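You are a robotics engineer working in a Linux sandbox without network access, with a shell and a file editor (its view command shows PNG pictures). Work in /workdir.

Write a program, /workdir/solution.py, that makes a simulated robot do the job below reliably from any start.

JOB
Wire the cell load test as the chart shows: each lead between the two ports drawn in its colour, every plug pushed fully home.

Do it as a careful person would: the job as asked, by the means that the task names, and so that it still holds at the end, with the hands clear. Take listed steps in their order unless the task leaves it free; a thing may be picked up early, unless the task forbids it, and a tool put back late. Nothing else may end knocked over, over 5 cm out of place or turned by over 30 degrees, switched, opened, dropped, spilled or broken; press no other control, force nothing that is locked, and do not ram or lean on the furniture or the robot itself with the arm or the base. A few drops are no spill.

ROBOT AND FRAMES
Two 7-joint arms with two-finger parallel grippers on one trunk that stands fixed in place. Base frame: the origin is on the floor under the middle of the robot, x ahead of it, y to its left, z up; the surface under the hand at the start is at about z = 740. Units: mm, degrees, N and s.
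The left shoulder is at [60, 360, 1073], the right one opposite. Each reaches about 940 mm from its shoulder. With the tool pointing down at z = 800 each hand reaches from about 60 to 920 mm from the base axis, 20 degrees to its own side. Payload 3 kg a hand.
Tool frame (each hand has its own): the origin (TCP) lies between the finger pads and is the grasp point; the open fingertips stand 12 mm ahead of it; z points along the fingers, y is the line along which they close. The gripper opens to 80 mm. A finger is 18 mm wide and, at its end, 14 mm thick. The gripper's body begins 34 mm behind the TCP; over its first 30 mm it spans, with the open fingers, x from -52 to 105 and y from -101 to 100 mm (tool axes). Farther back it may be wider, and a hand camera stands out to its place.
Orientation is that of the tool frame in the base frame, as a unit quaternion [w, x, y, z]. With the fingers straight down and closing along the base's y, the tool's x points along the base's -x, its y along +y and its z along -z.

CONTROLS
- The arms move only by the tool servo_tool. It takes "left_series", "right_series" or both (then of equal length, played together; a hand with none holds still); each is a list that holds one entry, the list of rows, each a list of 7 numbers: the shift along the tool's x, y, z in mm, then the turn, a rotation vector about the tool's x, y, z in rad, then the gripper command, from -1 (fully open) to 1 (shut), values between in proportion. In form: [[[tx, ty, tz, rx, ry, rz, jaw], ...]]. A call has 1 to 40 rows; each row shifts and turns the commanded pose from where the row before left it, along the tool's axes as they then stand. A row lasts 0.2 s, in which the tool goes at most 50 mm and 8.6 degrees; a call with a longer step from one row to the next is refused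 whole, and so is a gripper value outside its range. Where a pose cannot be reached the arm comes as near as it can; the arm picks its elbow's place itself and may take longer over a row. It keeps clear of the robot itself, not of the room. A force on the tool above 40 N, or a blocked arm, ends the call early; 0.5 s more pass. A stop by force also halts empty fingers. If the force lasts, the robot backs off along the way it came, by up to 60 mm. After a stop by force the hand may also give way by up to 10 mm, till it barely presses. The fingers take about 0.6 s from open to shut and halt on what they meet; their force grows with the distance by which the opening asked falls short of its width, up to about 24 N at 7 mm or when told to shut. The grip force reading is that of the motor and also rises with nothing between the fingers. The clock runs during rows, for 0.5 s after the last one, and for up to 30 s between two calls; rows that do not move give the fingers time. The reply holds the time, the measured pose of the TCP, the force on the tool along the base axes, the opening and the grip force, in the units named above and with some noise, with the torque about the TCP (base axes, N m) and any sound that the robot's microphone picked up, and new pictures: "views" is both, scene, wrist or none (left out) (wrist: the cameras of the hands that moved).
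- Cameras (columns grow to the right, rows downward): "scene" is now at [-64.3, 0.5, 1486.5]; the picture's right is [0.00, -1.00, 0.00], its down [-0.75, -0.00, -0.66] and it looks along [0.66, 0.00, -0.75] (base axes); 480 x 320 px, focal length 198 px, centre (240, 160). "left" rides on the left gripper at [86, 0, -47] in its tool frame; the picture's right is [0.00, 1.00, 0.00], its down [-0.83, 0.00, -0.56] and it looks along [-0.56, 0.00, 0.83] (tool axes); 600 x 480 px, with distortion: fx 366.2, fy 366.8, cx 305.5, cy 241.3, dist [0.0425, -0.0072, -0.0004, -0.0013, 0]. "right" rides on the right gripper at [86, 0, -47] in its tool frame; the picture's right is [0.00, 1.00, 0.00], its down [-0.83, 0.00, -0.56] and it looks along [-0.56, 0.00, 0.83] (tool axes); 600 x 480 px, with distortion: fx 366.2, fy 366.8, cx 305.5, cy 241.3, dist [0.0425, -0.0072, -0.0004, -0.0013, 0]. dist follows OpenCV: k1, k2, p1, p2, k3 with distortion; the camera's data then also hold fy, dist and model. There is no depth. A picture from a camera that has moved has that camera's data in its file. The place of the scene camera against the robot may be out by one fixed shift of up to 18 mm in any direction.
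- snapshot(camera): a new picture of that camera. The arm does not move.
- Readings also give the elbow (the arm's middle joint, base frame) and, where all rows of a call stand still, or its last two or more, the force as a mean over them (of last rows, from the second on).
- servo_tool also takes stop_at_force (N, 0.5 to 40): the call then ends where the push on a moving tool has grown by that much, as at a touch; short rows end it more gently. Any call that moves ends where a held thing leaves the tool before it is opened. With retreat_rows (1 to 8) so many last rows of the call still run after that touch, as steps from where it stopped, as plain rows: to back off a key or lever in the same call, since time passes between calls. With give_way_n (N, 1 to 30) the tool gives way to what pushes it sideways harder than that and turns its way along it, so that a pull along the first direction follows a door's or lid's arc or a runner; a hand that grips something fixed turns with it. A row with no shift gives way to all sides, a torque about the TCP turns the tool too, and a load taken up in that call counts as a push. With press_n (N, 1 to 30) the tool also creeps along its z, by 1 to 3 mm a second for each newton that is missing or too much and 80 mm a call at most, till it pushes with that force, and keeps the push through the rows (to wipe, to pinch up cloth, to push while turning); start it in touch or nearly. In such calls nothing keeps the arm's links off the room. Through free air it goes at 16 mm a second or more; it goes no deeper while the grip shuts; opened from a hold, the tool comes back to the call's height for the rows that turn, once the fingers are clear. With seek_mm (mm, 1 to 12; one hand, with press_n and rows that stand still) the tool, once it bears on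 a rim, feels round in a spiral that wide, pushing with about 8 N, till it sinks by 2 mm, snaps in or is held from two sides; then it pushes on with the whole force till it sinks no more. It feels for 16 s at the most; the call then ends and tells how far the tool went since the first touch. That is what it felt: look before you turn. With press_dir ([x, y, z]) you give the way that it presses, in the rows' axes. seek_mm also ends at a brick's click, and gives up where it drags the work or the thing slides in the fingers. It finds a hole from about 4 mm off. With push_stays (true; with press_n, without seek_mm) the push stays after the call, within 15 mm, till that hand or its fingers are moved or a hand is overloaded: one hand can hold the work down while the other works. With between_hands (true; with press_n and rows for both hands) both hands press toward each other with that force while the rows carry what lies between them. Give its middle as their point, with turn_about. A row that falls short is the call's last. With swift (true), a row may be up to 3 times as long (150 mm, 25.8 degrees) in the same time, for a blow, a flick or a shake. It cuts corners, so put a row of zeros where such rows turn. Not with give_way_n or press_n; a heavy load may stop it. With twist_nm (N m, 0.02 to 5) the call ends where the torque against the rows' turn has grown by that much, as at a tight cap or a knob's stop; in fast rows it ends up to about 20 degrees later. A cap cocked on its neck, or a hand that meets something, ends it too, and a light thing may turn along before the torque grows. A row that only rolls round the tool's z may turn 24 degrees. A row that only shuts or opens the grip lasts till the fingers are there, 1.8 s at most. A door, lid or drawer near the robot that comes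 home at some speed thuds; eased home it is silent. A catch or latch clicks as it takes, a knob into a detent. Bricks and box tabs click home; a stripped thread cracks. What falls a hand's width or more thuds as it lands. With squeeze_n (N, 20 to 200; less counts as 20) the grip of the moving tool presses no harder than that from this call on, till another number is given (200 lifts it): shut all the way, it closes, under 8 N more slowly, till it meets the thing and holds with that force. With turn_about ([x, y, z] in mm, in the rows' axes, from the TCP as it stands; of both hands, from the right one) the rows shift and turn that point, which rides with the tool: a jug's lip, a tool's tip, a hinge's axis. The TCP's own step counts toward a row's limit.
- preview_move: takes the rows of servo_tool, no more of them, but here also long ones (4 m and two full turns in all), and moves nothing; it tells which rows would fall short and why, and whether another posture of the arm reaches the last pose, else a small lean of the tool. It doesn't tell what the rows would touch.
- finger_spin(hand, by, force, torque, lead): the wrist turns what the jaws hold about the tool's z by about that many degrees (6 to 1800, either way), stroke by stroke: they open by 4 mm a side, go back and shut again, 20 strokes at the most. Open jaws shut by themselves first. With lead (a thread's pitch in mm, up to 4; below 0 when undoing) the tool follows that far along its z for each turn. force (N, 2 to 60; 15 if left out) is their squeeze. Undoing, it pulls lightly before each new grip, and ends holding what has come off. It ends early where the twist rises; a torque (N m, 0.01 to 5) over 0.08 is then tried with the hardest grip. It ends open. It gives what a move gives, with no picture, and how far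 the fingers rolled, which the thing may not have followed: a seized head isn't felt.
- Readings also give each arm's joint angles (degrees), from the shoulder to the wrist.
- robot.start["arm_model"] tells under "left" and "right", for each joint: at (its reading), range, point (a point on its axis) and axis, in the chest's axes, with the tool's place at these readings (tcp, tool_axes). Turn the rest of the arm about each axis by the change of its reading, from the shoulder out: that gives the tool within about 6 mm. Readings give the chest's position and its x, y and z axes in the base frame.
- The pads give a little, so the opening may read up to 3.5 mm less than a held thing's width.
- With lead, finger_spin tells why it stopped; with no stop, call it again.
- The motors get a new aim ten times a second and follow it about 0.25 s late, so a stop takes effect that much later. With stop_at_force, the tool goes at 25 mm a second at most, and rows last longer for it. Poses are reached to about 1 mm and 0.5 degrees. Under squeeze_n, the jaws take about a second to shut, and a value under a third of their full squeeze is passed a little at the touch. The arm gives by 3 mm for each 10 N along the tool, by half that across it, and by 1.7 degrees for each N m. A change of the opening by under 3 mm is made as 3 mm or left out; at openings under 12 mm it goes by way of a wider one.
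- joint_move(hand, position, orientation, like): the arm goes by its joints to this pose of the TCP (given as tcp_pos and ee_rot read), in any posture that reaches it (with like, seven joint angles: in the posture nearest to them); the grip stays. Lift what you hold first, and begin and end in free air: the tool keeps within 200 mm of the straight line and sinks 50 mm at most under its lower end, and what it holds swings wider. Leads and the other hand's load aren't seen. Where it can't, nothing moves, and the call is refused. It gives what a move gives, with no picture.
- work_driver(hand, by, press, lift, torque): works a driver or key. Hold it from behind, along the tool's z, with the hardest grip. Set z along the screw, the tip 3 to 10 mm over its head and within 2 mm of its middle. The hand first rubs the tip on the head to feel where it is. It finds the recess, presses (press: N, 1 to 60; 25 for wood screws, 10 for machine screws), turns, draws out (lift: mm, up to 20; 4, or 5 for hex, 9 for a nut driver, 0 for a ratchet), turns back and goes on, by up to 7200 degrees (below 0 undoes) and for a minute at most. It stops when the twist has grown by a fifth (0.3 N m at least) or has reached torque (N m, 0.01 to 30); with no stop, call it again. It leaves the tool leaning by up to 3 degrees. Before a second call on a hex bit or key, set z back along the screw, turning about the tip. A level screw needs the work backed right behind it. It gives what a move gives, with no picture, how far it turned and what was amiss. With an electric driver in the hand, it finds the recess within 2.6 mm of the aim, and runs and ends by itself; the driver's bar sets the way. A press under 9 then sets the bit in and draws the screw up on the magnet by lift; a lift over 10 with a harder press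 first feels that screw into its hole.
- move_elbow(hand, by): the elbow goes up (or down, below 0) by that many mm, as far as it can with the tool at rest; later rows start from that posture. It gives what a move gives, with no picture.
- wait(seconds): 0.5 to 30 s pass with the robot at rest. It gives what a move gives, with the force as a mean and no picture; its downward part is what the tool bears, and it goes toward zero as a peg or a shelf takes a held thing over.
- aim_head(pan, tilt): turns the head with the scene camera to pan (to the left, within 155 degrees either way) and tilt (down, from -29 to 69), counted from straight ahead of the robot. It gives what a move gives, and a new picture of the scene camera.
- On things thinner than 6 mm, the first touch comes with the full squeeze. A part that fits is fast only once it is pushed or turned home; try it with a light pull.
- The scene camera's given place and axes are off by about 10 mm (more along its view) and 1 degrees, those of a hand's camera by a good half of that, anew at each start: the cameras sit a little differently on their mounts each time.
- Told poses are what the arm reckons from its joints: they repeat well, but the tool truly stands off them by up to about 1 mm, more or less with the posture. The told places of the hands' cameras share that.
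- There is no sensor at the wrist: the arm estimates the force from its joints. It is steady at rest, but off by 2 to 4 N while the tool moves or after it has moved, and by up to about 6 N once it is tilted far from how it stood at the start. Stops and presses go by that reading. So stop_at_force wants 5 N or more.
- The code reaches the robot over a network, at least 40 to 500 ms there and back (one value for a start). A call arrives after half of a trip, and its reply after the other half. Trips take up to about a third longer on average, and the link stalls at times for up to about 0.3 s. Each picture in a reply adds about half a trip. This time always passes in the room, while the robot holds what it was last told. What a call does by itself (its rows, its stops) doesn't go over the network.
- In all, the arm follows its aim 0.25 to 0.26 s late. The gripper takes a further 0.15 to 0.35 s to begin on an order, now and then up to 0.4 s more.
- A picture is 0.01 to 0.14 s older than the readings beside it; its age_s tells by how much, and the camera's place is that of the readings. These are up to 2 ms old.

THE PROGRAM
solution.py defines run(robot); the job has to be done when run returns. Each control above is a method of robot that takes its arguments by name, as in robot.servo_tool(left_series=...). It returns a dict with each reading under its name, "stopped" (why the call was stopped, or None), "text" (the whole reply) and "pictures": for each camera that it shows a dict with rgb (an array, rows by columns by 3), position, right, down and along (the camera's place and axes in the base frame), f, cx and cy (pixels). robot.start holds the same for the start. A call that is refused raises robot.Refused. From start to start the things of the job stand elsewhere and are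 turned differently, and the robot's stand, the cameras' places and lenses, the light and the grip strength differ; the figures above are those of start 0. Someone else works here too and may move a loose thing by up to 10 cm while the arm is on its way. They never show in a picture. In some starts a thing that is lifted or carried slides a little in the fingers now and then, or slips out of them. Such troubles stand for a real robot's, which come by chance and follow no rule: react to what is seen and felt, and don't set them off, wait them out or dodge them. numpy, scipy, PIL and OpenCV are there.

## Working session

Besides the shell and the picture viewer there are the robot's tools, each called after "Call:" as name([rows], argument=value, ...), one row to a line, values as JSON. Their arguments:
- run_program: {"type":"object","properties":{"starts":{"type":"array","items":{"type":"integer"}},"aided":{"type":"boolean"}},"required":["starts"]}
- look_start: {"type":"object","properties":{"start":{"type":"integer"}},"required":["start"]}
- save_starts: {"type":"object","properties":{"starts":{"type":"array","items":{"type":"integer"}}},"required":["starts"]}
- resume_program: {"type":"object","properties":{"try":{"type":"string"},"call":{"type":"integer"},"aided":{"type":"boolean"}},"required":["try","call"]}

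Start 0 reads:
time_s: 0.0
left_tcp_pos: [515.2, 247.1, 1031.4]
left_ee_rot: [0.0, 0.0, 1.0, 0.0]
left_contact_force: [0.0, 0.0, 0.0]
left_torque: [0.0, 0.0, 0.0]
left_grip_width: 80.0
left_grip_force: 0.1
left_joint angles: [7.2, -10.8, 6.5, 136.9, 1.5, 53.8, 12.8]
left_elbow: [80.1, 348.0, 1398.8]
right_tcp_pos: [613.3, -268.4, 1038.0]
right_ee_rot: [0.0, 0.0, 1.0, 0.0]
right_contact_force: [0.0, 0.0, 0.0]
right_torque: [0.0, 0.0, 0.0]
right_grip_width: 80.0
right_grip_force: 0.0
right_joint angles: [5.4, 4.1, 4.1, 118.5, -0.4, 57.4, 9.7]
right_elbow: [163.9, -343.9, 1381.7]
chest position: [0.1, -0.1, 1073.0]
chest axes: [[1.0, 0.0, 0.0], [0.0, 1.0, 0.0], [0.0, 0.0, 1.0]]
head pan, tilt: [0.3, 49.0]
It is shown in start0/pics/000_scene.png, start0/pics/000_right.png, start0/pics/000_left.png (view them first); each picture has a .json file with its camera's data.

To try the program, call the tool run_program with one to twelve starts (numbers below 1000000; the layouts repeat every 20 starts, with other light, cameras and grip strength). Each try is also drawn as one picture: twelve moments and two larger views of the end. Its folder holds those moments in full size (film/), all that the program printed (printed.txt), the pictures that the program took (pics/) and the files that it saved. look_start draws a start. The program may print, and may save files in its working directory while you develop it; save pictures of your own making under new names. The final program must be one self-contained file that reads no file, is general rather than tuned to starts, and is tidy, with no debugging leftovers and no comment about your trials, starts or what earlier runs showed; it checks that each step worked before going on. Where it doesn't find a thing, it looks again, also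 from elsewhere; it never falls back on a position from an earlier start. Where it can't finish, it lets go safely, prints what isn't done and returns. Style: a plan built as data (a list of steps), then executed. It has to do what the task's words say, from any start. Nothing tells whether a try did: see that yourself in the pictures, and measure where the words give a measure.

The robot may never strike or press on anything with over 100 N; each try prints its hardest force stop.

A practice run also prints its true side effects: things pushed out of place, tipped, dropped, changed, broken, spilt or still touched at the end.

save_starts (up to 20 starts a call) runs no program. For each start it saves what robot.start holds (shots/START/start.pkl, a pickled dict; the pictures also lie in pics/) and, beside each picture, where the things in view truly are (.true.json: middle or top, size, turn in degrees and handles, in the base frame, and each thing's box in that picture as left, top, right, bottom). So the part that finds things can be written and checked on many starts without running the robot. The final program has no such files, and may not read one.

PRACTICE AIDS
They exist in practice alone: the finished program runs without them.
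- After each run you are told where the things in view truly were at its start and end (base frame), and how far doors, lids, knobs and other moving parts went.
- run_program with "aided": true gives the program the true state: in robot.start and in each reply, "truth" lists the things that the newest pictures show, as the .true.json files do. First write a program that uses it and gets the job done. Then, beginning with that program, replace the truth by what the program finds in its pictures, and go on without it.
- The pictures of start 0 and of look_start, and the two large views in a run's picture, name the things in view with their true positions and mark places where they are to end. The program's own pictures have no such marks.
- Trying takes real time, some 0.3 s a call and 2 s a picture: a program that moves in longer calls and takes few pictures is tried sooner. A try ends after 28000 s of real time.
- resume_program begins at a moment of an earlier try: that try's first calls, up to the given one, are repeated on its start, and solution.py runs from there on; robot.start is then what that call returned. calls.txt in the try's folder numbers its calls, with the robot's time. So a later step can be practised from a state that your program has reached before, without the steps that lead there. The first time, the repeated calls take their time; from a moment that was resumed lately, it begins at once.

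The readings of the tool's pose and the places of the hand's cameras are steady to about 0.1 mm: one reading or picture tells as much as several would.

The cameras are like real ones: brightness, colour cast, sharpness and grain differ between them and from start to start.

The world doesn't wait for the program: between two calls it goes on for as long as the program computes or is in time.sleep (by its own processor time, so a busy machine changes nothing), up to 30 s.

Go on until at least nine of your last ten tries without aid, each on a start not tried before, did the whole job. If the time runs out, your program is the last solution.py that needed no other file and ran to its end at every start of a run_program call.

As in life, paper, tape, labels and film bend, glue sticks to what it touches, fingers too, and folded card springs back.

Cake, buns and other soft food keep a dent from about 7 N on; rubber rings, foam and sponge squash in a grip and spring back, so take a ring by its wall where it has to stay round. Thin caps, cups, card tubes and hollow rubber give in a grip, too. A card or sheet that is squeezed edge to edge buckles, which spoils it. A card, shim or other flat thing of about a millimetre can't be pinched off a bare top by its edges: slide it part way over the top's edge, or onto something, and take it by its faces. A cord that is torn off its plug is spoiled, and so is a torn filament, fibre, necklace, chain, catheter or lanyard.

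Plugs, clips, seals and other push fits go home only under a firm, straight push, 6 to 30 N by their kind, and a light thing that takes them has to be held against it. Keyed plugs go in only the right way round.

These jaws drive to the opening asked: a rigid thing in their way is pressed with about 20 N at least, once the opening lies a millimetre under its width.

```bash
cd /workdir; ls -laR . | head -50; cat start0/pics/*.json; nproc; free -g; python3 -c "import numpy, scipy, cv2, PIL; print(numpy.__version__, scipy.__version__, cv2.__version__, PIL.__version__)"; python3 --version
```

```text
.:
total 16
drwxr-xr-x  4 agent agent 4096 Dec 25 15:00 .
drwxr-xr-x 22 root  root  4096 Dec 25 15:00 ..
drwxr-xr-x  2 agent agent 4096 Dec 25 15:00 pics
drwxr-xr-x  3 agent agent 4096 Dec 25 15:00 start0

./pics:
total 8
drwxr-xr-x 2 agent agent 4096 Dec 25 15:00 .
drwxr-xr-x 4 agent agent 4096 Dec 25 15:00 ..

./start0:
total 12
drwxr-xr-x 3 agent agent 4096 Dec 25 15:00 .
drwxr-xr-x 4 agent agent 4096 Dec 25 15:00 ..
drwxr-xr-x 2 agent agent 4096 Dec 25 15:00 pics

./start0/pics:
total 912
drwxr-xr-x 2 agent agent   4096 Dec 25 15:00 .
drwxr-xr-x 3 agent agent   4096 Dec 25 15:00 ..
-rw-r--r-- 1 agent agent    273 Jan  1  1970 000_left.json
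-rw-r--r-- 1 agent agent 328226 Jan  1  1970 000_left.png
-rw-r--r-- 1 agent agent    275 Jan  1  1970 000_right.json
-rw-r--r-- 1 agent agent 351123 Jan  1  1970 000_right.png
-rw-r--r-- 1 agent agent    191 Jan  1  1970 000_scene.json
-rw-r--r-- 1 agent agent 225443 Jan  1  1970 000_scene.png
{"position": [429.2, 247.3, 1077.4], "right": [-0.0013, 1.0, 0.0003], "down": [0.8274, 0.0009, 0.5617], "along": [0.5617, 0.0009, -0.8274], "f": 366.2, "cx": 305.5, "cy": 241.3, "fy": 366.8, "dist": [0.0425, -0.0072, -0.0004, -0.0013, 0], "model": "radial", "age_s": 0.029}{"position": [527.7, -267.9, 1084.9], "right": [-0.0011, 1.0, -0.0001], "down": [0.8274, 0.0009, 0.5617], "along": [0.5617, 0.0006, -0.8274], "f": 366.2, "cx": 305.5, "cy": 241.3, "fy": 366.8, "dist": [0.0425, -0.0072, -0.0004, -0.0013, 0], "model": "radial", "age_s": 0.033}{"position": [-64.3, 0.5, 1486.5], "right": [0.0049, -1.0, 0.0], "down": [-0.7549, -0.0037, -0.6559], "along": [0.6559, 0.0032, -0.7549], "f": 197.7, "cx": 240.0, "cy": 160.0, "age_s": 0.017}2
               total        used        free      shared  buff/cache   available
Mem:               3           0           3           0           0           3
Swap:              0           0           0
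2.3.5 1.16.1 4.12.0 12.3.0
Python 3.13.15
```

View /workdir/start0/pics/000_scene.png

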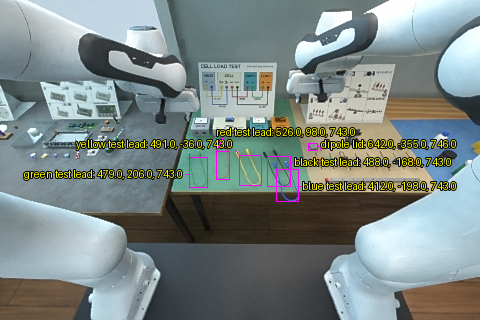

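View /workdir/start0/pics/000_right.png

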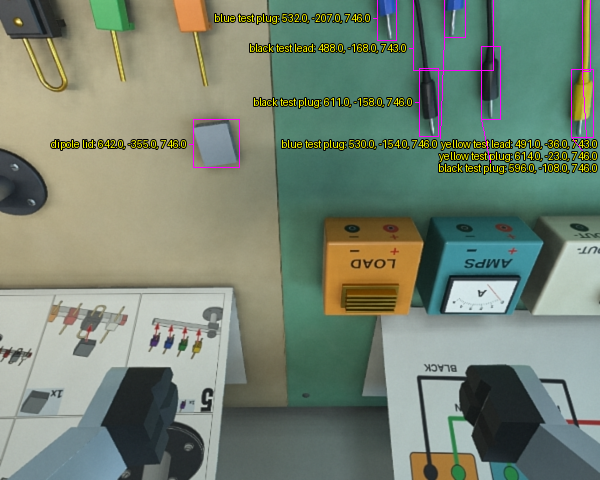

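View /workdir/start0/pics/000_left.png

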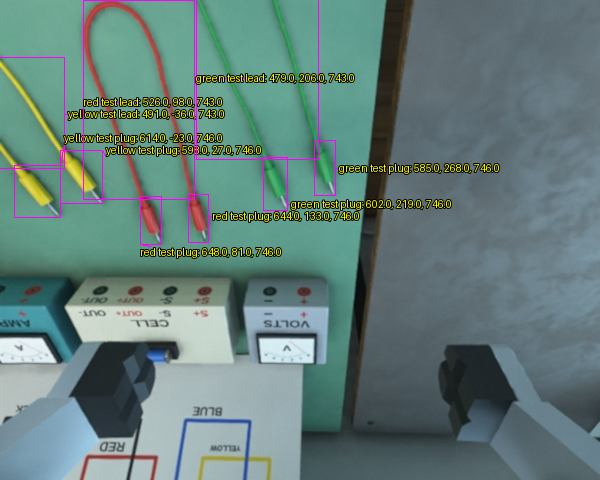

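Call:
save_starts(starts=[0,1,2,3,4,5,6,7,8,9,10,11,12,13,14,15,16,17,18,19])

```text
shots/0: start.pkl, pics/000_scene.true.json, pics/000_right.true.json, pics/000_left.true.json
shots/1: start.pkl, pics/000_scene.true.json, pics/000_right.true.json, pics/000_left.true.json
shots/2: start.pkl, pics/000_scene.true.json, pics/000_right.true.json, pics/000_left.true.json
shots/3: start.pkl, pics/000_scene.true.json, pics/000_right.true.json, pics/000_left.true.json
shots/4: start.pkl, pics/000_scene.true.json, pics/000_right.true.json, pics/000_left.true.json
shots/5: start.pkl, pics/000_scene.true.json, pics/000_right.true.json, pics/000_left.true.json
shots/6: start.pkl, pics/000_scene.true.json, pics/000_right.true.json, pics/000_left.true.json
shots/7: start.pkl, pics/000_scene.true.json, pics/000_right.true.json, pics/000_left.true.json
shots/8: start.pkl, pics/000_scene.true.json, pics/000_right.true.json, pics/000_left.true.json
shots/9: start.pkl, pics/000_scene.true.json, pics/000_right.true.json, pics/000_left.true.json
shots/10: start.pkl, pics/000_scene.true.json, pics/000_right.true.json, pics/000_left.true.json
shots/11: start.pkl, pics/000_scene.true.json, pics/000_right.true.json, pics/000_left.true.json
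shots/12: start.pkl, pics/000_scene.true.json, pics/000_right.true.json, pics/000_left.true.json
shots/13: start.pkl, pics/000_scene.true.json, pics/000_right.true.json, pics/000_left.true.json
shots/14: start.pkl, pics/000_scene.true.json, pics/000_right.true.json, pics/000_left.true.json
shots/15: start.pkl, pics/000_scene.true.json, pics/000_right.true.json, pics/000_left.true.json
shots/16: start.pkl, pics/000_scene.true.json, pics/000_right.true.json, pics/000_left.true.json
shots/17: start.pkl, pics/000_scene.true.json, pics/000_right.true.json, pics/000_left.true.json
shots/18: start.pkl, pics/000_scene.true.json, pics/000_right.true.json, pics/000_left.true.json
shots/19: start.pkl, pics/000_scene.true.json, pics/000_right.true.json, pics/000_left.true.json
```

Call:
look_start(start=1)

```text
time_s: 0.0
left_tcp_pos: [507.3, 140.2, 1054.3]
left_ee_rot: [-0.001, -0.001, 1.0, 0.0]
left_contact_force: [0.0, 0.0, 0.0]
left_torque: [0.0, 0.0, 0.0]
left_grip_width: 80.0
left_grip_force: 0.0
left_joint angles: [20.9, -7.2, 5.1, 129.5, 0.8, 57.9, 25.6]
left_elbow: [95.9, 338.0, 1397.0]
right_tcp_pos: [468.5, -327.5, 1087.1]
right_ee_rot: [0.0, 0.0, 1.0, 0.0]
right_contact_force: [0.0, 0.0, 0.0]
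right_torque: [0.0, 0.0, 0.0]
right_grip_width: 80.0
right_grip_force: 0.0
right_joint angles: [0.1, -24.9, 4.1, 141.8, 1.9, 63.2, 2.9]
right_elbow: [1.0, -354.0, 1393.9]
chest position: [0.0, -0.1, 1073.2]
chest axes: [[1.0, 0.0004, 0.0], [-0.0004, 1.0, 0.0], [0.0, 0.0, 1.0]]
head pan, tilt: [-4.9, 47.4]
pictures: runs/002_start1/pics/000_scene.png, runs/002_start1/pics/000_right.png, runs/002_start1/pics/000_left.png
```

```bash
cd /workdir; ls shots/0 shots/0/pics; cat shots/0/pics/000_scene.true.json; echo; cat shots/0/pics/000_left.true.json; echo; python3 -c "
import pickle
d=pickle.load(open('shots/0/start.pkl','rb'))
for k,v in d.items():
    if k!='pictures': print(k, v)
for k,v in d['pictures'].items(): print(k, {a:(b if a!='rgb' else b.shape) for a,b in v.items()})
"
```

```text
shots/0:
pics
start.pkl

shots/0/pics:
000_left.json
000_left.png
000_left.true.json
000_right.json
000_right.png
000_right.true.json
000_scene.json
000_scene.png
000_scene.true.json
{"time_s": 0.0, "things": [{"name": "yellow test lead", "centre": [491.0, -36.0, 743.0], "corners": [[415.0, -45.0, 742.0], [428.0, -77.0, 742.0], [585.0, -32.0, 746.0], [569.0, 17.0, 746.0]], "top_z": 746.0, "box": [239, 155, 261, 185]}, {"name": "yellow test plug", "centre": [598.0, 27.0, 746.0], "size": [12.0, 12.0, 49.0], "yaw": -72.0, "tilt": 90, "foot_top_z": [740.0, 752.0]}, {"name": "yellow test plug", "centre": [614.0, -23.0, 746.0], "size": [12.0, 12.0, 49.0], "yaw": -72.0, "tilt": 90, "foot_top_z": [740.0, 752.0]}, {"name": "blue test lead", "centre": [412.0, -198.0, 743.0], "corners": [[344.0, -185.0, 740.0], [348.0, -230.0, 740.0], [503.0, -214.0, 746.0], [499.0, -157.0, 746.0]], "top_z": 746.0, "box": [276, 169, 298, 201]}, {"name": "blue test plug", "centre": [530.0, -154.0, 746.0], "size":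 [12.0, 12.0, 49.0], "yaw": -84.0, "tilt": 90, "foot_top_z": [740.0, 752.0]}, {"name": "blue test plug", "centre": [532.0, -207.0, 746.0], "size": [12.0, 12.0, 49.0], "yaw": -76.0, "tilt": 90, "foot_top_z": [740.0, 752.0]}, {"name": "red test lead", "centre": [526.0, 98.0, 743.0], "corners": [[452.0, 111.0, 742.0], [458.0, 76.0, 742.0], [618.0, 79.0, 746.0], [614.0, 131.0, 746.0]], "top_z": 746.0, "box": [216, 151, 229, 179]}, {"name": "red test plug", "centre": [644.0, 133.0, 746.0], "size": [12.0, 12.0, 49.0], "yaw": -86.0, "tilt": 90, "foot_top_z": [740.0, 752.0]}, {"name": "red test plug", "centre": [648.0, 81.0, 746.0], "size": [12.0, 12.0, 49.0], "yaw": -86.0, "tilt": 90, "foot_top_z": [740.0, 752.0]}, {"name": "green test lead", "centre": [479.0, 206.0, 743.0], "corners": [[406.0, 200.0, 742.0], [417.0, 166.0, 742.0], [573.0, 209.0, 746.0], [556.0, 259.0, 746.0]], "top_z": 746.0, "box": [189, 157, 207, 187]}, {"name": "green test plug", "centre": [585.0, 268.0, 746.0], "size": [12.0, 12.0, 49.0], "yaw": -72.0, "tilt": 90, "foot_top_z": [740.0, 752.0]}, {"name": "green test plug", "centre": [602.0, 219.0, 746.0], "size": [12.0, 12.0, 49.0], "yaw": -72.0, "tilt": 90, "foot_top_z": [740.0, 752.0]}, {"name": "black test lead", "centre": [488.0, -168.0, 743.0], "corners": [[415.0, -172.0, 742.0], [425.0, -206.0, 742.0], [582.0, -166.0, 746.0], [567.0, -117.0, 746.0]], "top_z": 746.0, "box": [267, 156, 290, 186]}, {"name": "black test plug", "centre": [596.0, -108.0, 746.0], "size": [12.0, 12.0, 49.0], "yaw": -73.0, "tilt": 90, "foot_top_z": [740.0, 752.0]}, {"name": "black test plug", "centre": [611.0, -158.0, 746.0], "size": [12.0, 12.0, 49.0], "yaw": -73.0, "tilt": 90, "foot_top_z": [740.0, 752.0]}, {"name": "dipole lid", "centre": [642.0, -355.0, 746.0], "size": [32.0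, 38.0, 12.0], "yaw": -82.0, "tilt": 0, "foot_top_z": [740.0, 752.0], "box": [308, 143, 317, 150]}]}
{"time_s": 0.0, "things": [{"name": "yellow test lead", "centre": [491.0, -36.0, 743.0], "corners": [[415.0, -45.0, 742.0], [428.0, -77.0, 742.0], [585.0, -32.0, 746.0], [569.0, 17.0, 746.0]], "top_z": 746.0, "box": [-3, 57, 64, 168]}, {"name": "yellow test plug", "centre": [598.0, 27.0, 746.0], "size": [12.0, 12.0, 49.0], "yaw": -72.0, "tilt": 90, "foot_top_z": [740.0, 752.0], "box": [60, 150, 102, 203]}, {"name": "yellow test plug", "centre": [614.0, -23.0, 746.0], "size": [12.0, 12.0, 49.0], "yaw": -72.0, "tilt": 90, "foot_top_z": [740.0, 752.0], "box": [14, 165, 60, 217]}, {"name": "blue test lead", "centre": [412.0, -198.0, 743.0], "corners": [[344.0, -185.0, 740.0], [348.0, -230.0, 740.0], [503.0, -214.0, 746.0], [499.0, -157.0, 746.0]], "top_z": 746.0}, {"name": "blue test plug", "centre": [530.0, -154.0, 746.0], "size": [12.0, 12.0, 49.0], "yaw": -84.0, "tilt": 90, "foot_top_z": [740.0, 752.0]}, {"name": "blue test plug", "centre": [532.0, -207.0, 746.0], "size": [12.0, 12.0, 49.0], "yaw": -76.0, "tilt": 90, "foot_top_z": [740.0, 752.0]}, {"name": "red test lead", "centre": [526.0, 98.0, 743.0], "corners": [[452.0, 111.0, 742.0], [458.0, 76.0, 742.0], [618.0, 79.0, 746.0], [614.0, 131.0, 746.0]], "top_z": 746.0, "box": [83, 0, 194, 199]}, {"name": "red test plug", "centre": [644.0, 133.0, 746.0], "size": [12.0, 12.0, 49.0], "yaw": -86.0, "tilt": 90, "foot_top_z": [740.0, 752.0], "box": [188, 194, 208, 242]}, {"name": "red test plug", "centre": [648.0, 81.0, 746.0], "size": [12.0, 12.0, 49.0], "yaw": -86.0, "tilt": 90, "foot_top_z": [740.0, 752.0], "box": [140, 196, 161, 244]}, {"name": "green test lead", "centre": [479.0, 206.0, 743.0], "corners": [[406.0, 200.0,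 742.0], [417.0, 166.0, 742.0], [573.0, 209.0, 746.0], [556.0, 259.0, 746.0]], "top_z": 746.0, "box": [196, -1, 318, 159]}, {"name": "green test plug", "centre": [585.0, 268.0, 746.0], "size": [12.0, 12.0, 49.0], "yaw": -72.0, "tilt": 90, "foot_top_z": [740.0, 752.0], "box": [314, 140, 335, 195]}, {"name": "green test plug", "centre": [602.0, 219.0, 746.0], "size": [12.0, 12.0, 49.0], "yaw": -72.0, "tilt": 90, "foot_top_z": [740.0, 752.0], "box": [263, 157, 287, 210]}, {"name": "black test lead", "centre": [488.0, -168.0, 743.0], "corners": [[415.0, -172.0, 742.0], [425.0, -206.0, 742.0], [582.0, -166.0, 746.0], [567.0, -117.0, 746.0]], "top_z": 746.0}, {"name": "black test plug", "centre": [596.0, -108.0, 746.0], "size": [12.0, 12.0, 49.0], "yaw": -73.0, "tilt": 90, "foot_top_z": [740.0, 752.0]}, {"name": "black test plug", "centre": [611.0, -158.0, 746.0], "size": [12.0, 12.0, 49.0], "yaw": -73.0, "tilt": 90, "foot_top_z": [740.0, 752.0]}, {"name": "dipole lid", "centre": [642.0, -355.0, 746.0], "size": [32.0, 38.0, 12.0], "yaw": -82.0, "tilt": 0, "foot_top_z": [740.0, 752.0]}]}
stopped None
text time_s: 0.0
left_tcp_pos: [515.2, 247.1, 1031.4]
left_ee_rot: [0.0, 0.0, 1.0, 0.0]
left_contact_force: [0.0, 0.0, 0.0]
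left_torque: [0.0, 0.0, 0.0]
left_grip_width: 80.0
left_grip_force: 0.1
left_joint angles: [7.2, -10.8, 6.5, 136.9, 1.5, 53.8, 12.8]
left_elbow: [80.1, 348.0, 1398.8]
right_tcp_pos: [613.3, -268.4, 1038.0]
right_ee_rot: [0.0, 0.0, 1.0, 0.0]
right_contact_force: [0.0, 0.0, 0.0]
right_torque: [0.0, 0.0, 0.0]
right_grip_width: 80.0
right_grip_force: 0.0
right_joint angles: [5.4, 4.1, 4.1, 118.5, -0.4, 57.4, 9.7]
right_elbow: [163.9, -343.9, 1381.7]
chest position: [0.1, -0.1, 1073.0]
chest axes: [[1.0, 0.0, 0.0], [0.0, 1.0, 0.0], [0.0, 0.0, 1.0]]
head pan, tilt: [0.3, 49.0]
time_s 0.0
left_tcp_pos [515.2, 247.1, 1031.4]
left_ee_rot [0.0, 0.0, 1.0, 0.0]
left_contact_force [0.0, 0.0, 0.0]
left_torque [0.0, 0.0, 0.0]
left_grip_width 80.0
left_grip_force 0.1
left_joint angles [7.2, -10.8, 6.5, 136.9, 1.5, 53.8, 12.8]
left_elbow [80.1, 348.0, 1398.8]
right_tcp_pos [613.3, -268.4, 1038.0]
right_ee_rot [0.0, 0.0, 1.0, 0.0]
right_contact_force [0.0, 0.0, 0.0]
right_torque [0.0, 0.0, 0.0]
right_grip_width 80.0
right_grip_force 0.0
right_joint angles [5.4, 4.1, 4.1, 118.5, -0.4, 57.4, 9.7]
right_elbow [163.9, -343.9, 1381.7]
chest position [0.1, -0.1, 1073.0]
chest axes [[1.0, 0.0, 0.0], [0.0, 1.0, 0.0], [0.0, 0.0, 1.0]]
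head pan, tilt [0.3, 49.0]
arm_model {'left': {'at': [7.25, -10.77, 6.53, 136.91, 1.5, 53.81, 12.78], 'range': [[-164.0, 164.0], [-99.0, 99.0], [-164.0, 164.0], [6.0, 174.0], [-164.0, 164.0], [-33.0, 179.0], [-209.0, 119.0]], 'point': [[60.0, 360.0, 0.0], [60.0, 360.0, 0.0], [1.4, 367.5, 310.4], [80.1, 348.0, 325.8], [429.3, 266.5, 165.5], [429.3, 266.5, 165.5], [515.1, 247.1, 58.5]], 'axis': [[0.0, 0.0, -1.0], [0.1262, 0.992, 0.0], [0.1854, -0.0236, -0.9824], [0.2363, 0.9715, 0.0213], [-0.787, 0.1785, 0.5906], [0.2213, 0.9752, 0.0002], [0.0002, -0.0002, 1.0]], 'slides': [False, False, False, False, False, False, False], 'tcp': [515.1, 247.1, -41.5], 'tool_axes': [[-1.0, 0.0001, 0.0002], [0.0001, 1.0, 0.0002], [-0.0002, 0.0002, -1.0]]}, 'right': {'at': [5.4, 4.09, 4.1, 118.51, -0.35, 57.41, 9.68], 'range': [[-164.0, 164.0], [-99.0, 99.0], [-164.0, 164.0], [6.0, 174.0], [-164.0, 164.0], [-33.0, 179.0], [-209.0, 119.0]], 'point': [[60.0, -360.0, 0.0], [60.0, -360.0, 0.0], [82.4, -357.9, 315.2], [163.6, -344.3, 309.3], [526.4, -282.9, 172.0], [526.4, -282.9, 172.0], [613.2, -268.1, 65.0]], 'axis': [[0.0, 0.0, 1.0], [-0.0941, 0.9956, 0.0], [0.071, 0.0067, 0.9975], [-0.1648, 0.9863, 0.0051], [0.8306, 0.1416, -0.5386], [-0.1681, 0.9858, -0.0001], [0.0, -0.0001, -1.0]], 'slides': [False, False, False, False, False, False, False], 'tcp': [613.2, -268.2, -35.0], 'tool_axes': [[-1.0, 0.0001, 0.0], [0.0001, 1.0, -0.0001], [0.0, -0.0001, -1.0]]}}
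scene {'position': array([-6.4300e+01,  5.0000e-01,  1.4865e+03]), 'right': array([ 0.0049, -1.    ,  0.    ]), 'down': array([-0.7549, -0.0037, -0.6559]), 'along': array([ 0.6559,  0.0032, -0.7549]), 'f': 197.7, 'cx': 240.0, 'cy': 160.0, 'age_s': 0.017, 'rgb': (320, 480, 3)}
right {'position': array([ 527.7, -267.9, 1084.9]), 'right': array([-1.1e-03,  1.0e+00, -1.0e-04]), 'down': array([0.8274, 0.0009, 0.5617]), 'along': array([ 5.617e-01,  6.000e-04, -8.274e-01]), 'f': 366.2, 'cx': 305.5, 'cy': 241.3, 'fy': 366.8, 'dist': array([ 0.0425, -0.0072, -0.0004, -0.0013,  0.    ]), 'model': 'radial', 'age_s': 0.033, 'rgb': (480, 600, 3)}
left {'position': array([ 429.2,  247.3, 1077.4]), 'right': array([-1.3e-03,  1.0e+00,  3.0e-04]), 'down': array([0.8274, 0.0009, 0.5617]), 'along': array([ 0.5617,  0.0009, -0.8274]), 'f': 366.2, 'cx': 305.5, 'cy': 241.3, 'fy': 366.8, 'dist': array([ 0.0425, -0.0072, -0.0004, -0.0013,  0.    ]), 'model': 'radial', 'age_s': 0.029, 'rgb': (480, 600, 3)}
```

```bash
cd /workdir; mkdir -p view; python3 -c "
import cv2, numpy as np
for g in range(2):
    ims=[]
    for s in range(g*10,g*10+10):
        im=cv2.imread(f'shots/{s}/pics/000_scene.png')[40:230,130:370]
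        im=cv2.resize(im,None,fx=2,fy=2,interpolation=cv2.INTER_CUBIC)
        cv2.putText(im,str(s),(5,25),0,1,(0,0,255),2)
        ims.append(im)
    ims+= [np.zeros_like(ims[0])]*2
    cv2.imwrite(f'view/scenes{g}.png',np.vstack([np.hstack(ims[i*4:i*4+4]) for i in range(3)]))
"
```

```text
(no output)
```

View /workdir/view/scenes0.png

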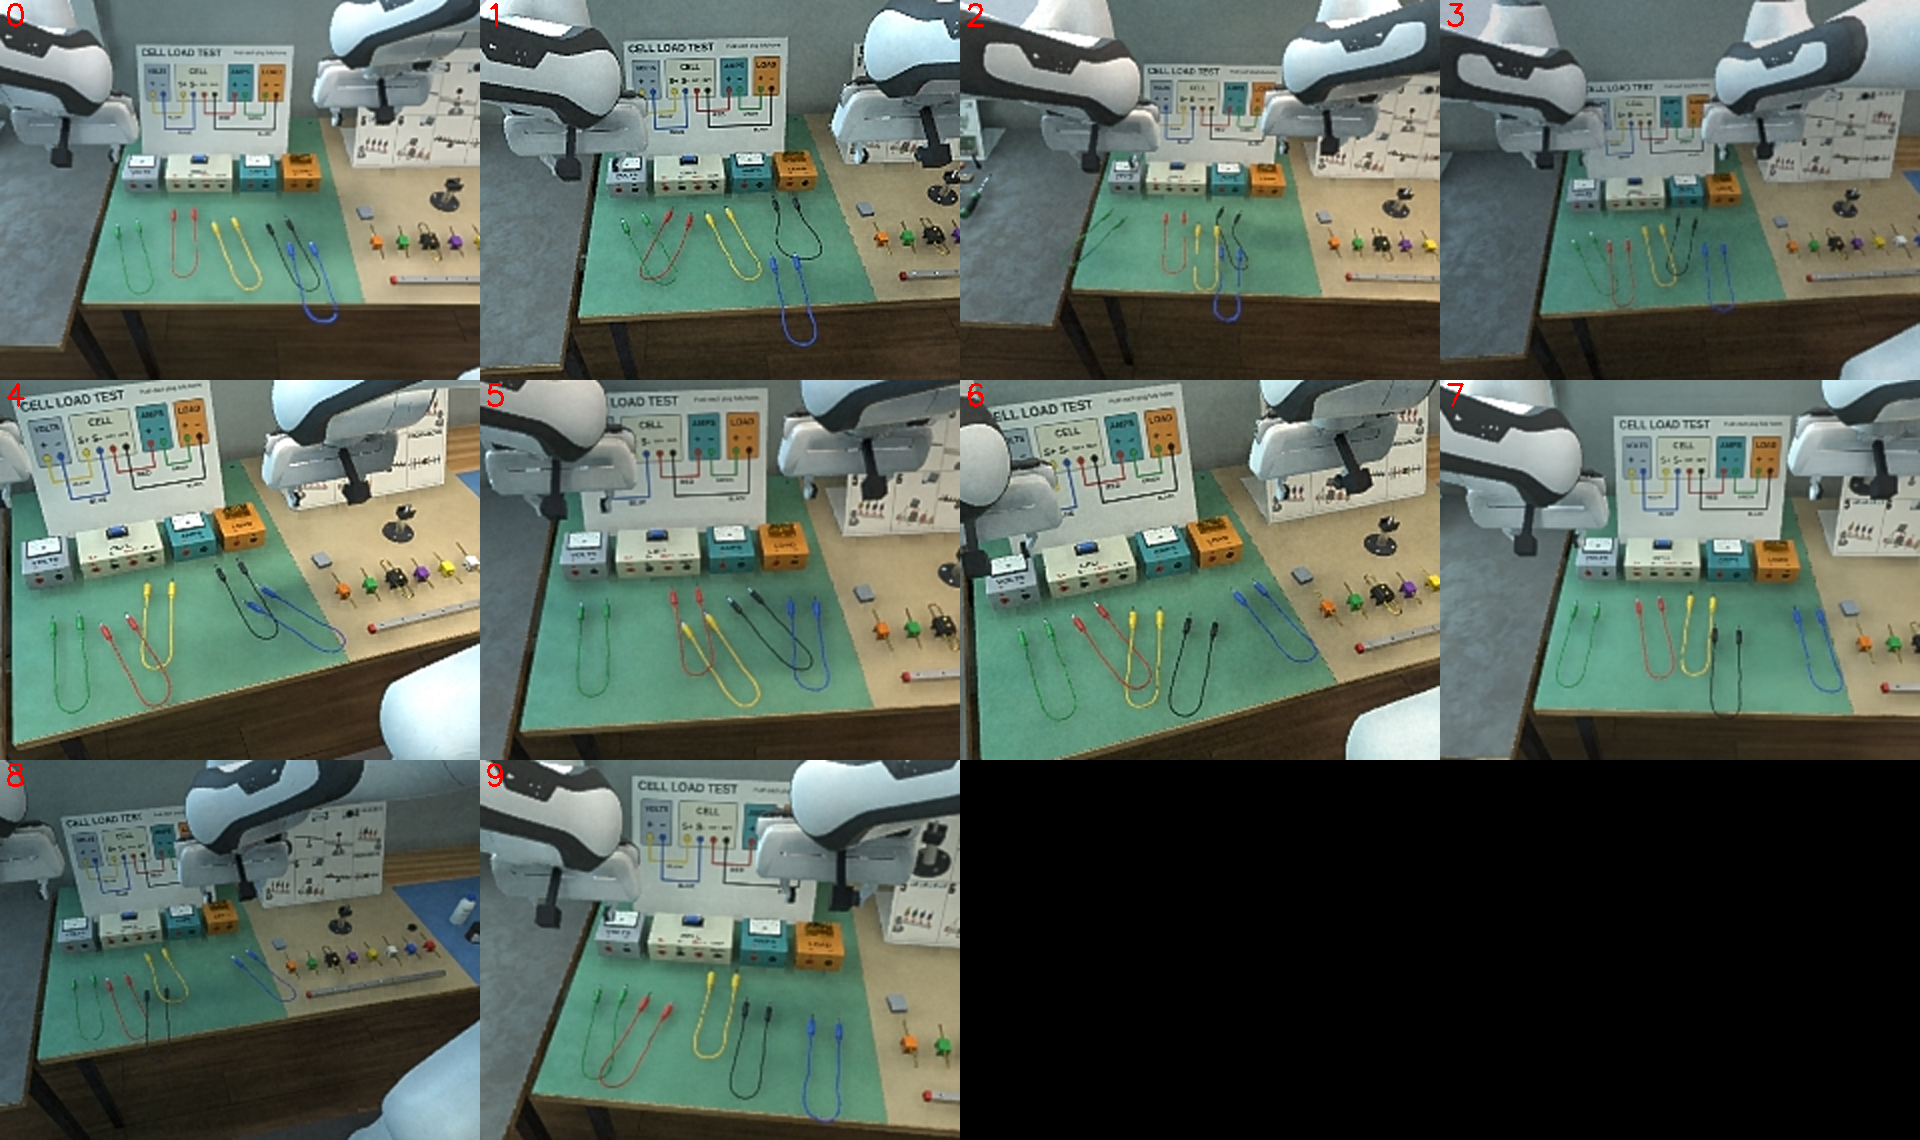

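View /workdir/view/scenes1.png

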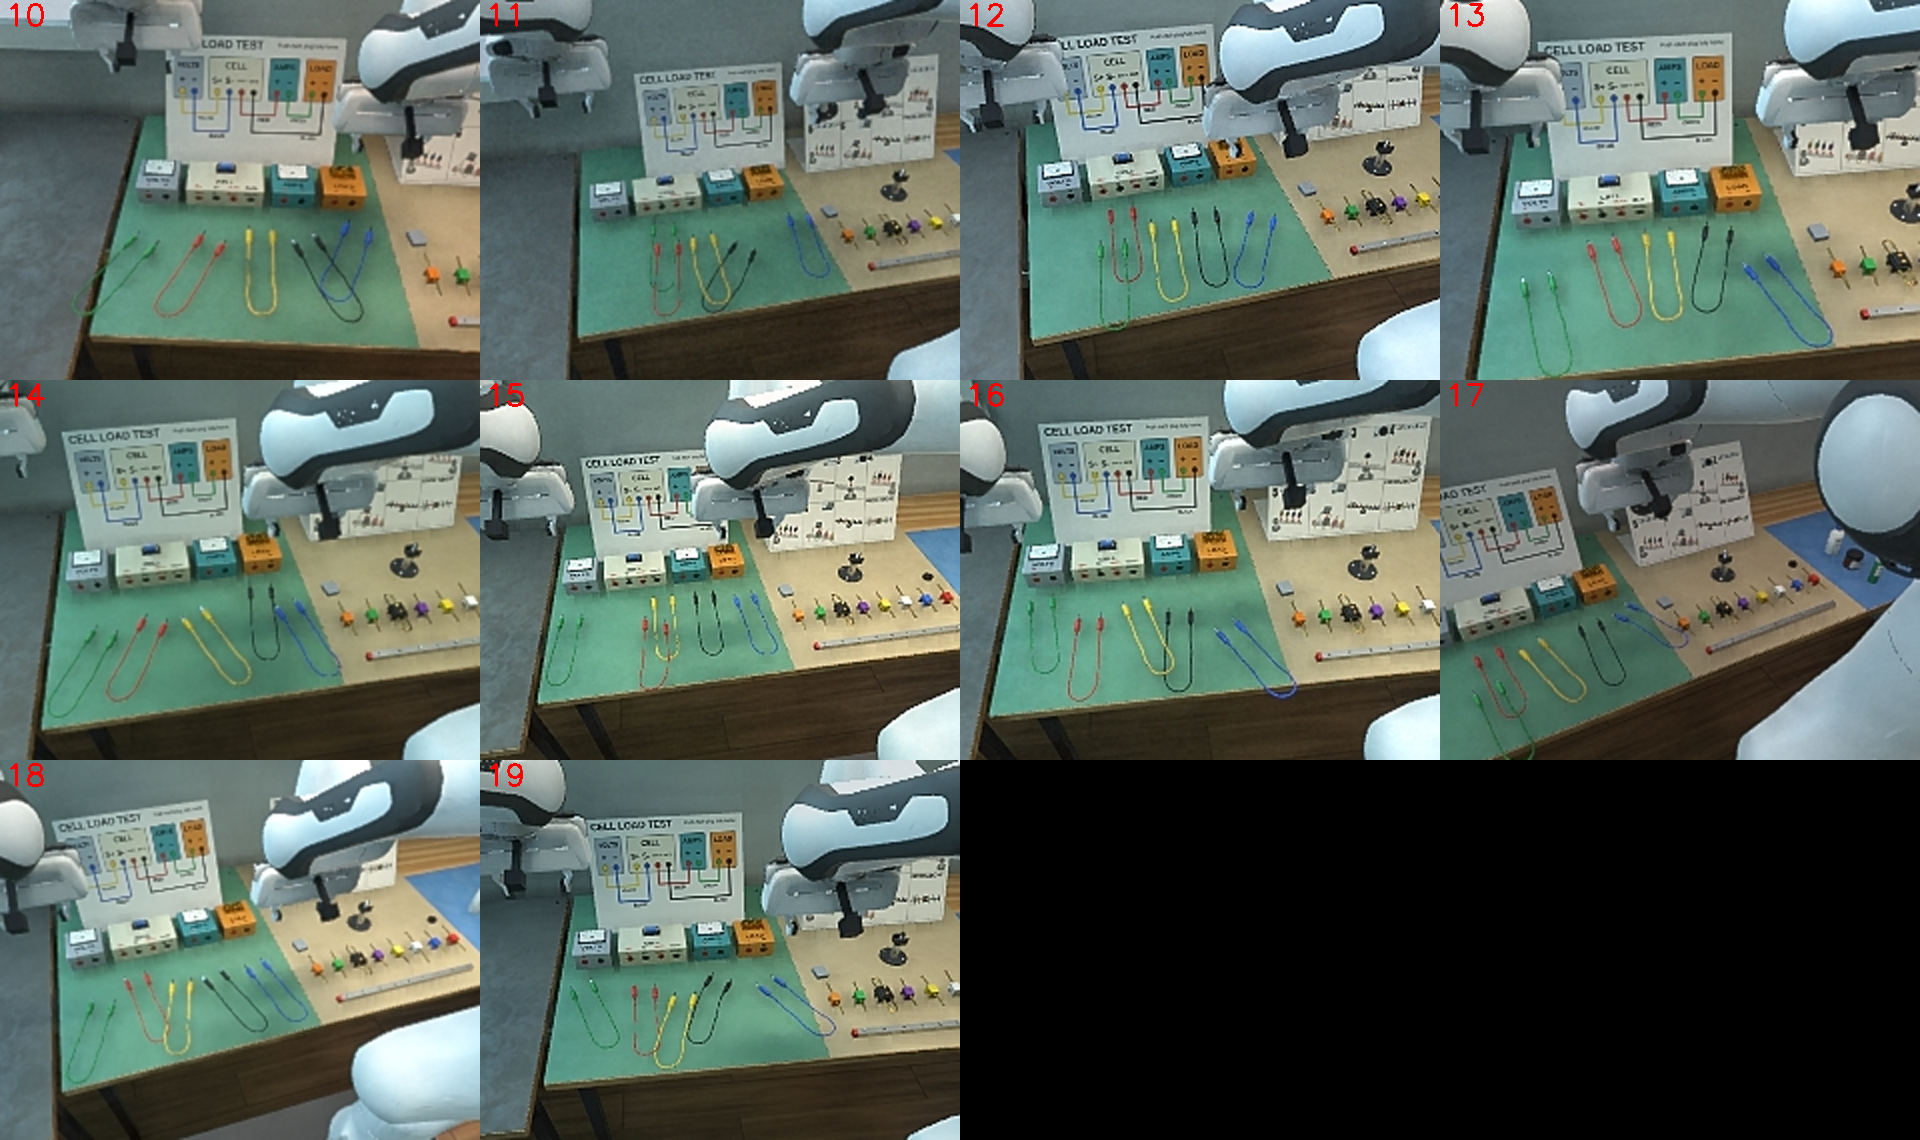

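```bash
cd /workdir; python3 -c "
import json,pickle
for s in range(20):
    t=json.load(open(f'shots/{s}/pics/000_scene.true.json'))['things']
    d=pickle.load(open(f'shots/{s}/start.pkl','rb'))
    print(s, d['left_tcp_pos'], d['right_tcp_pos'], d['head pan, tilt'] if 'head pan, tilt' in d else '', d['chest position'], round(d['scene']['f'] if 'scene' in d else d['pictures']['scene']['f']), d['pictures']['left']['f'], d['pictures']['left']['rgb'].shape)
    print('   ', ' '.join(f\"{x['name'][:3]}({x['centre'][0]:.0f},{x['centre'][1]:.0f},{x['centre'][2]:.0f},{x['yaw']+90:.0f})\" for x in t if 'plug' in x['name']))
    print('   ', set(x['name'] for x in t if 'test' not in x['name']))
"
```

```text
0 [515.2, 247.1, 1031.4] [613.3, -268.4, 1038.0] [0.3, 49.0] [0.1, -0.1, 1073.0] 198 366.2 (480, 600, 3)
    yel(598,27,746,18) yel(614,-23,746,18) blu(530,-154,746,6) blu(532,-207,746,14) red(644,133,746,4) red(648,81,746,4) gre(585,268,746,18) gre(602,219,746,18) bla(596,-108,746,17) bla(611,-158,746,17)
    {'dipole lid'}
1 [507.3, 140.2, 1054.3] [468.5, -327.5, 1087.1] [-4.9, 47.4] [0.0, -0.1, 1073.2] 218 366.2 (480, 600, 3)
    yel(687,-71,746,16) yel(701,-120,746,16) blu(544,-201,746,1) blu(545,-253,746,1) red(705,23,746,-23) red(685,-26,746,-14) gre(674,130,746,21) gre(695,83,746,23) bla(729,-239,746,3) bla(731,-290,746,3)
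    {'orange director element'}
2 [503.8, 175.9, 1069.4] [566.6, -209.9, 1065.0] [4.1, 47.6] [0.0, -0.0, 1073.1] 181 366.2 (480, 600, 3)
    yel(637,1,746,-2) yel(636,-50,746,-1) blu(561,-60,746,2) blu(555,-111,746,-6) red(681,94,746,3) red(683,42,746,3) gre(683,264,746,-32) gre(656,220,746,-32) bla(706,-64,746,-21) bla(687,-113,746,-21)
    {'orange director element'}
3 [549.6, 165.1, 1062.0] [557.2, -229.5, 1057.3] [-3.6, 48.2] [-0.0, -0.1, 1073.0] 179 366.2 (480, 600, 3)
    yel(637,-3,746,7) yel(642,-53,746,7) blu(558,-167,746,-3) blu(555,-219,746,-3) red(583,99,746,8) red(589,47,746,4) gre(595,194,746,25) gre(617,147,746,22) bla(670,-104,746,-11) bla(658,-154,746,-16)
    {'orange director element'}
4 [573.6, 171.3, 1038.3] [481.8, -356.6, 1019.6] [-15.6, 50.7] [0.1, 0.1, 1072.9] 234 366.2 (480, 600, 3)
    yel(614,-67,746,-13) yel(602,-118,746,-13) blu(509,-263,746,36) blu(539,-305,746,36) red(526,34,746,16) red(535,-19,746,17) gre(564,131,746,-1) gre(563,79,746,-1) bla(618,-226,746,6) bla(624,-277,746,6)
    {'orange director element'}
5 [546.8, 131.7, 1031.3] [533.2, -271.0, 1052.6] [-4.1, 49.5] [0.0, -0.0, 1072.9] 235 366.2 (480, 600, 3)
    yel(525,-31,746,23) yel(546,-78,746,24) blu(572,-246,746,-6) blu(567,-298,746,-6) red(615,-7,746,7) red(617,-60,746,6) gre(587,180,746,3) gre(590,128,746,3) bla(581,-130,746,29) bla(606,-176,746,29)
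    {'orange director element'}
6 [481.6, 57.9, 1040.9] [491.3, -406.7, 1052.6] [-17.7, 50.4] [-0.0, 0.1, 1073.1] 247 366.2 (480, 600, 3)
    yel(582,-137,746,-15) yel(569,-187,746,-15) blu(577,-353,746,13) blu(589,-404,746,13) red(600,-30,746,18) red(619,-79,746,19) gre(593,76,746,8) gre(600,25,746,8) bla(537,-235,746,-28) bla(512,-281,746,-28)
    {'orange director element'}
7 [480.8, 197.9, 1028.3] [527.7, -271.5, 1094.0] [1.3, 50.9] [-0.2, 0.1, 1073.0] 212 366.2 (480, 600, 3)
    yel(614,-47,746,-7) yel(608,-98,746,-7) blu(574,-283,746,2) blu(575,-335,746,2) red(595,74,746,10) red(604,22,746,10) gre(580,218,746,-3) gre(577,166,746,-3) bla(518,-97,746,-5) bla(514,-149,746,-5)
    {'orange director element'}
8 [553.0, 233.2, 1089.4] [523.3, -161.9, 1058.6] [-11.4, 51.3] [0.0, 0.0, 1073.1] 181 366.2 (480, 600, 3)
    yel(716,34,746,12) yel(726,-17,746,12) blu(648,-213,746,26) blu(670,-260,746,26) red(630,145,746,14) red(641,94,746,14) gre(654,237,746,8) gre(661,185,746,8) bla(576,46,746,-3) bla(572,-5,746,-8)
    {'orange director element'}
9 [487.6, 261.9, 1022.8] [506.6, -95.7, 1061.6] [5.2, 49.6] [0.0, 0.1, 1073.0] 240 366.2 (480, 600, 3)
    yel(632,70,746,-2) yel(631,18,746,-3) blu(525,-133,746,-6) blu(519,-184,746,-6) red(553,196,746,-14) red(538,147,746,-19) gre(566,297,746,4) gre(569,245,746,-3) bla(558,-5,746,-4) bla(550,-50,746,-6)
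    {'orange director element'}
10 [647.5, 164.1, 1100.0] [573.1, -256.7, 1005.6] [2.4, 49.3] [-0.0, -0.1, 1073.2] 217 366.2 (480, 600, 3)
    yel(588,-36,746,-1) yel(588,-88,746,-1) blu(618,-255,746,-24) blu(597,-303,746,-20) red(569,70,746,-24) gre(562,216,746,-30) bla(556,-139,746,21) bla(576,-187,746,23)
    {'orange director element', 'dipole lid', 'green director element'}
11 [686.2, 117.4, 1112.9] [578.5, -393.3, 1103.6] [-10.7, 45.6] [-0.0, 0.0, 1073.1] 206 366.2 (480, 600, 3)
    yel(651,-122,746,-7) yel(654,-173,746,1) blu(684,-390,746,-7) blu(678,-441,746,-7) red(646,-32,746,-8) red(639,-83,746,-9) gre(716,-30,746,-10) gre(707,-82,746,-10) bla(615,-219,746,-40) bla(581,-259,746,-31)
    {'orange director element'}
12 [567.1, 112.4, 1085.3] [452.1, -275.7, 1053.7] [-13.1, 48.5] [0.0, 0.1, 1073.0] 228 366.2 (480, 600, 3)
    yel(605,-112,746,-6) yel(600,-164,746,-6) blu(586,-341,746,-30) blu(560,-386,746,-30) red(669,-28,746,-4) red(665,-80,746,-4) gre(567,8,746,-7) gre(561,-44,746,-7) bla(618,-213,746,-9) bla(611,-265,746,-9)
    {'orange director element'}
13 [526.5, 161.9, 1075.7] [477.7, -293.8, 1078.3] [-6.8, 48.8] [0.1, -0.1, 1073.3] 242 366.2 (480, 600, 3)
    yel(618,-46,746,-1) yel(618,-98,746,-1) blu(511,-238,746,21) blu(529,-286,746,21) red(602,69,746,13) red(614,18,746,13) gre(519,195,746,13) gre(531,144,746,13) bla(626,-173,746,-18) bla(610,-223,746,-18)
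    {'orange director element'}
14 [642.4, 256.8, 1094.8] [466.3, -245.8, 1054.7] [-8.8, 50.5] [0.1, 0.0, 1072.9] 205 366.2 (480, 600, 3)
    yel(543,-42,746,23) yel(563,-90,746,23) blu(541,-262,746,13) blu(553,-313,746,13) red(560,56,746,-26) red(538,9,746,-26) bla(617,-208,746,-8) bla(609,-260,746,-8)
    {'orange director element', 'dipole lid', 'green director element'}
15 [524.7, 229.9, 1100.6] [483.0, -174.4, 1085.5] [-7.0, 49.7] [0.0, 0.0, 1072.9] 182 366.2 (480, 600, 3)
    yel(659,25,746,-1) yel(658,-27,746,-1) blu(628,-206,746,5) blu(633,-258,746,5) red(584,53,746,-5) red(561,0,746,1) gre(625,278,746,-6) gre(620,227,746,-6) bla(655,-93,746,-2) bla(653,-145,746,-2)
    {'orange director element'}
16 [498.8, 234.4, 1040.0] [480.4, -233.9, 1086.2] [-6.3, 50.3] [0.1, 0.0, 1073.1] 208 366.2 (480, 600, 3)
    yel(573,35,746,14) yel(586,-16,746,13) blu(470,-174,746,28) blu(495,-220,746,28) red(545,145,746,-4) red(541,93,746,-4) gre(613,260,746,8) gre(620,209,746,8) bla(542,-63,746,-7) bla(537,-115,746,-8)
    {'orange director element'}
17 [676.1, 134.1, 1096.7] [547.2, -325.2, 1110.1] [-27.4, 43.4] [-0.0, 0.1, 1072.9] 206 366.2 (480, 600, 3)
    yel(673,-64,746,17) yel(688,-114,746,17) blu(691,-320,746,35) blu(720,-363,746,35) red(698,38,746,9) red(707,-13,746,9) gre(585,55,746,11) gre(596,4,746,11) bla(691,-214,746,-1) bla(689,-266,746,-1)
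    {'orange director element'}
18 [501.1, 144.2, 1056.0] [442.6, -334.5, 1013.3] [-15.6, 52.5] [-0.1, 0.1, 1073.0] 179 366.2 (480, 600, 3)
    yel(544,-74,746,-18) yel(538,-120,746,-17) blu(541,-283,746,14) blu(554,-333,746,14) red(589,36,746,9) red(596,-16,746,5) gre(539,132,746,-22) gre(520,84,746,-22) bla(535,-164,746,19) bla(552,-213,746,19)
    {'orange director element'}
19 [598.3, 200.2, 1097.0] [462.8, -266.9, 1075.6] [-6.0, 45.3] [-0.2, 0.2, 1073.0] 214 366.2 (480, 600, 3)
    yel(636,-20,746,-18) yel(635,-72,746,-17) blu(648,-244,746,32) blu(675,-288,746,32) red(682,72,746,2) red(671,21,746,-1) gre(687,223,746,22) gre(707,175,746,22) bla(699,-118,746,-31) bla(672,-163,746,-31)
    {'orange director element'}
```

```bash
cd /workdir; python3 -c "
import cv2, numpy as np
ims=[]
for s in [1,2,3,9,12,13]:
    im=cv2.imread(f'shots/{s}/pics/000_left.png')[::-1,::-1].copy()
    cv2.putText(im,str(s),(5,25),0,1,(0,0,255),2)
    ims.append(im)
cv2.imwrite(f'view/w.png',np.vstack([np.hstack(ims[i*3:i*3+3]) for i in range(2)]))
"
```

```text
(no output)
```

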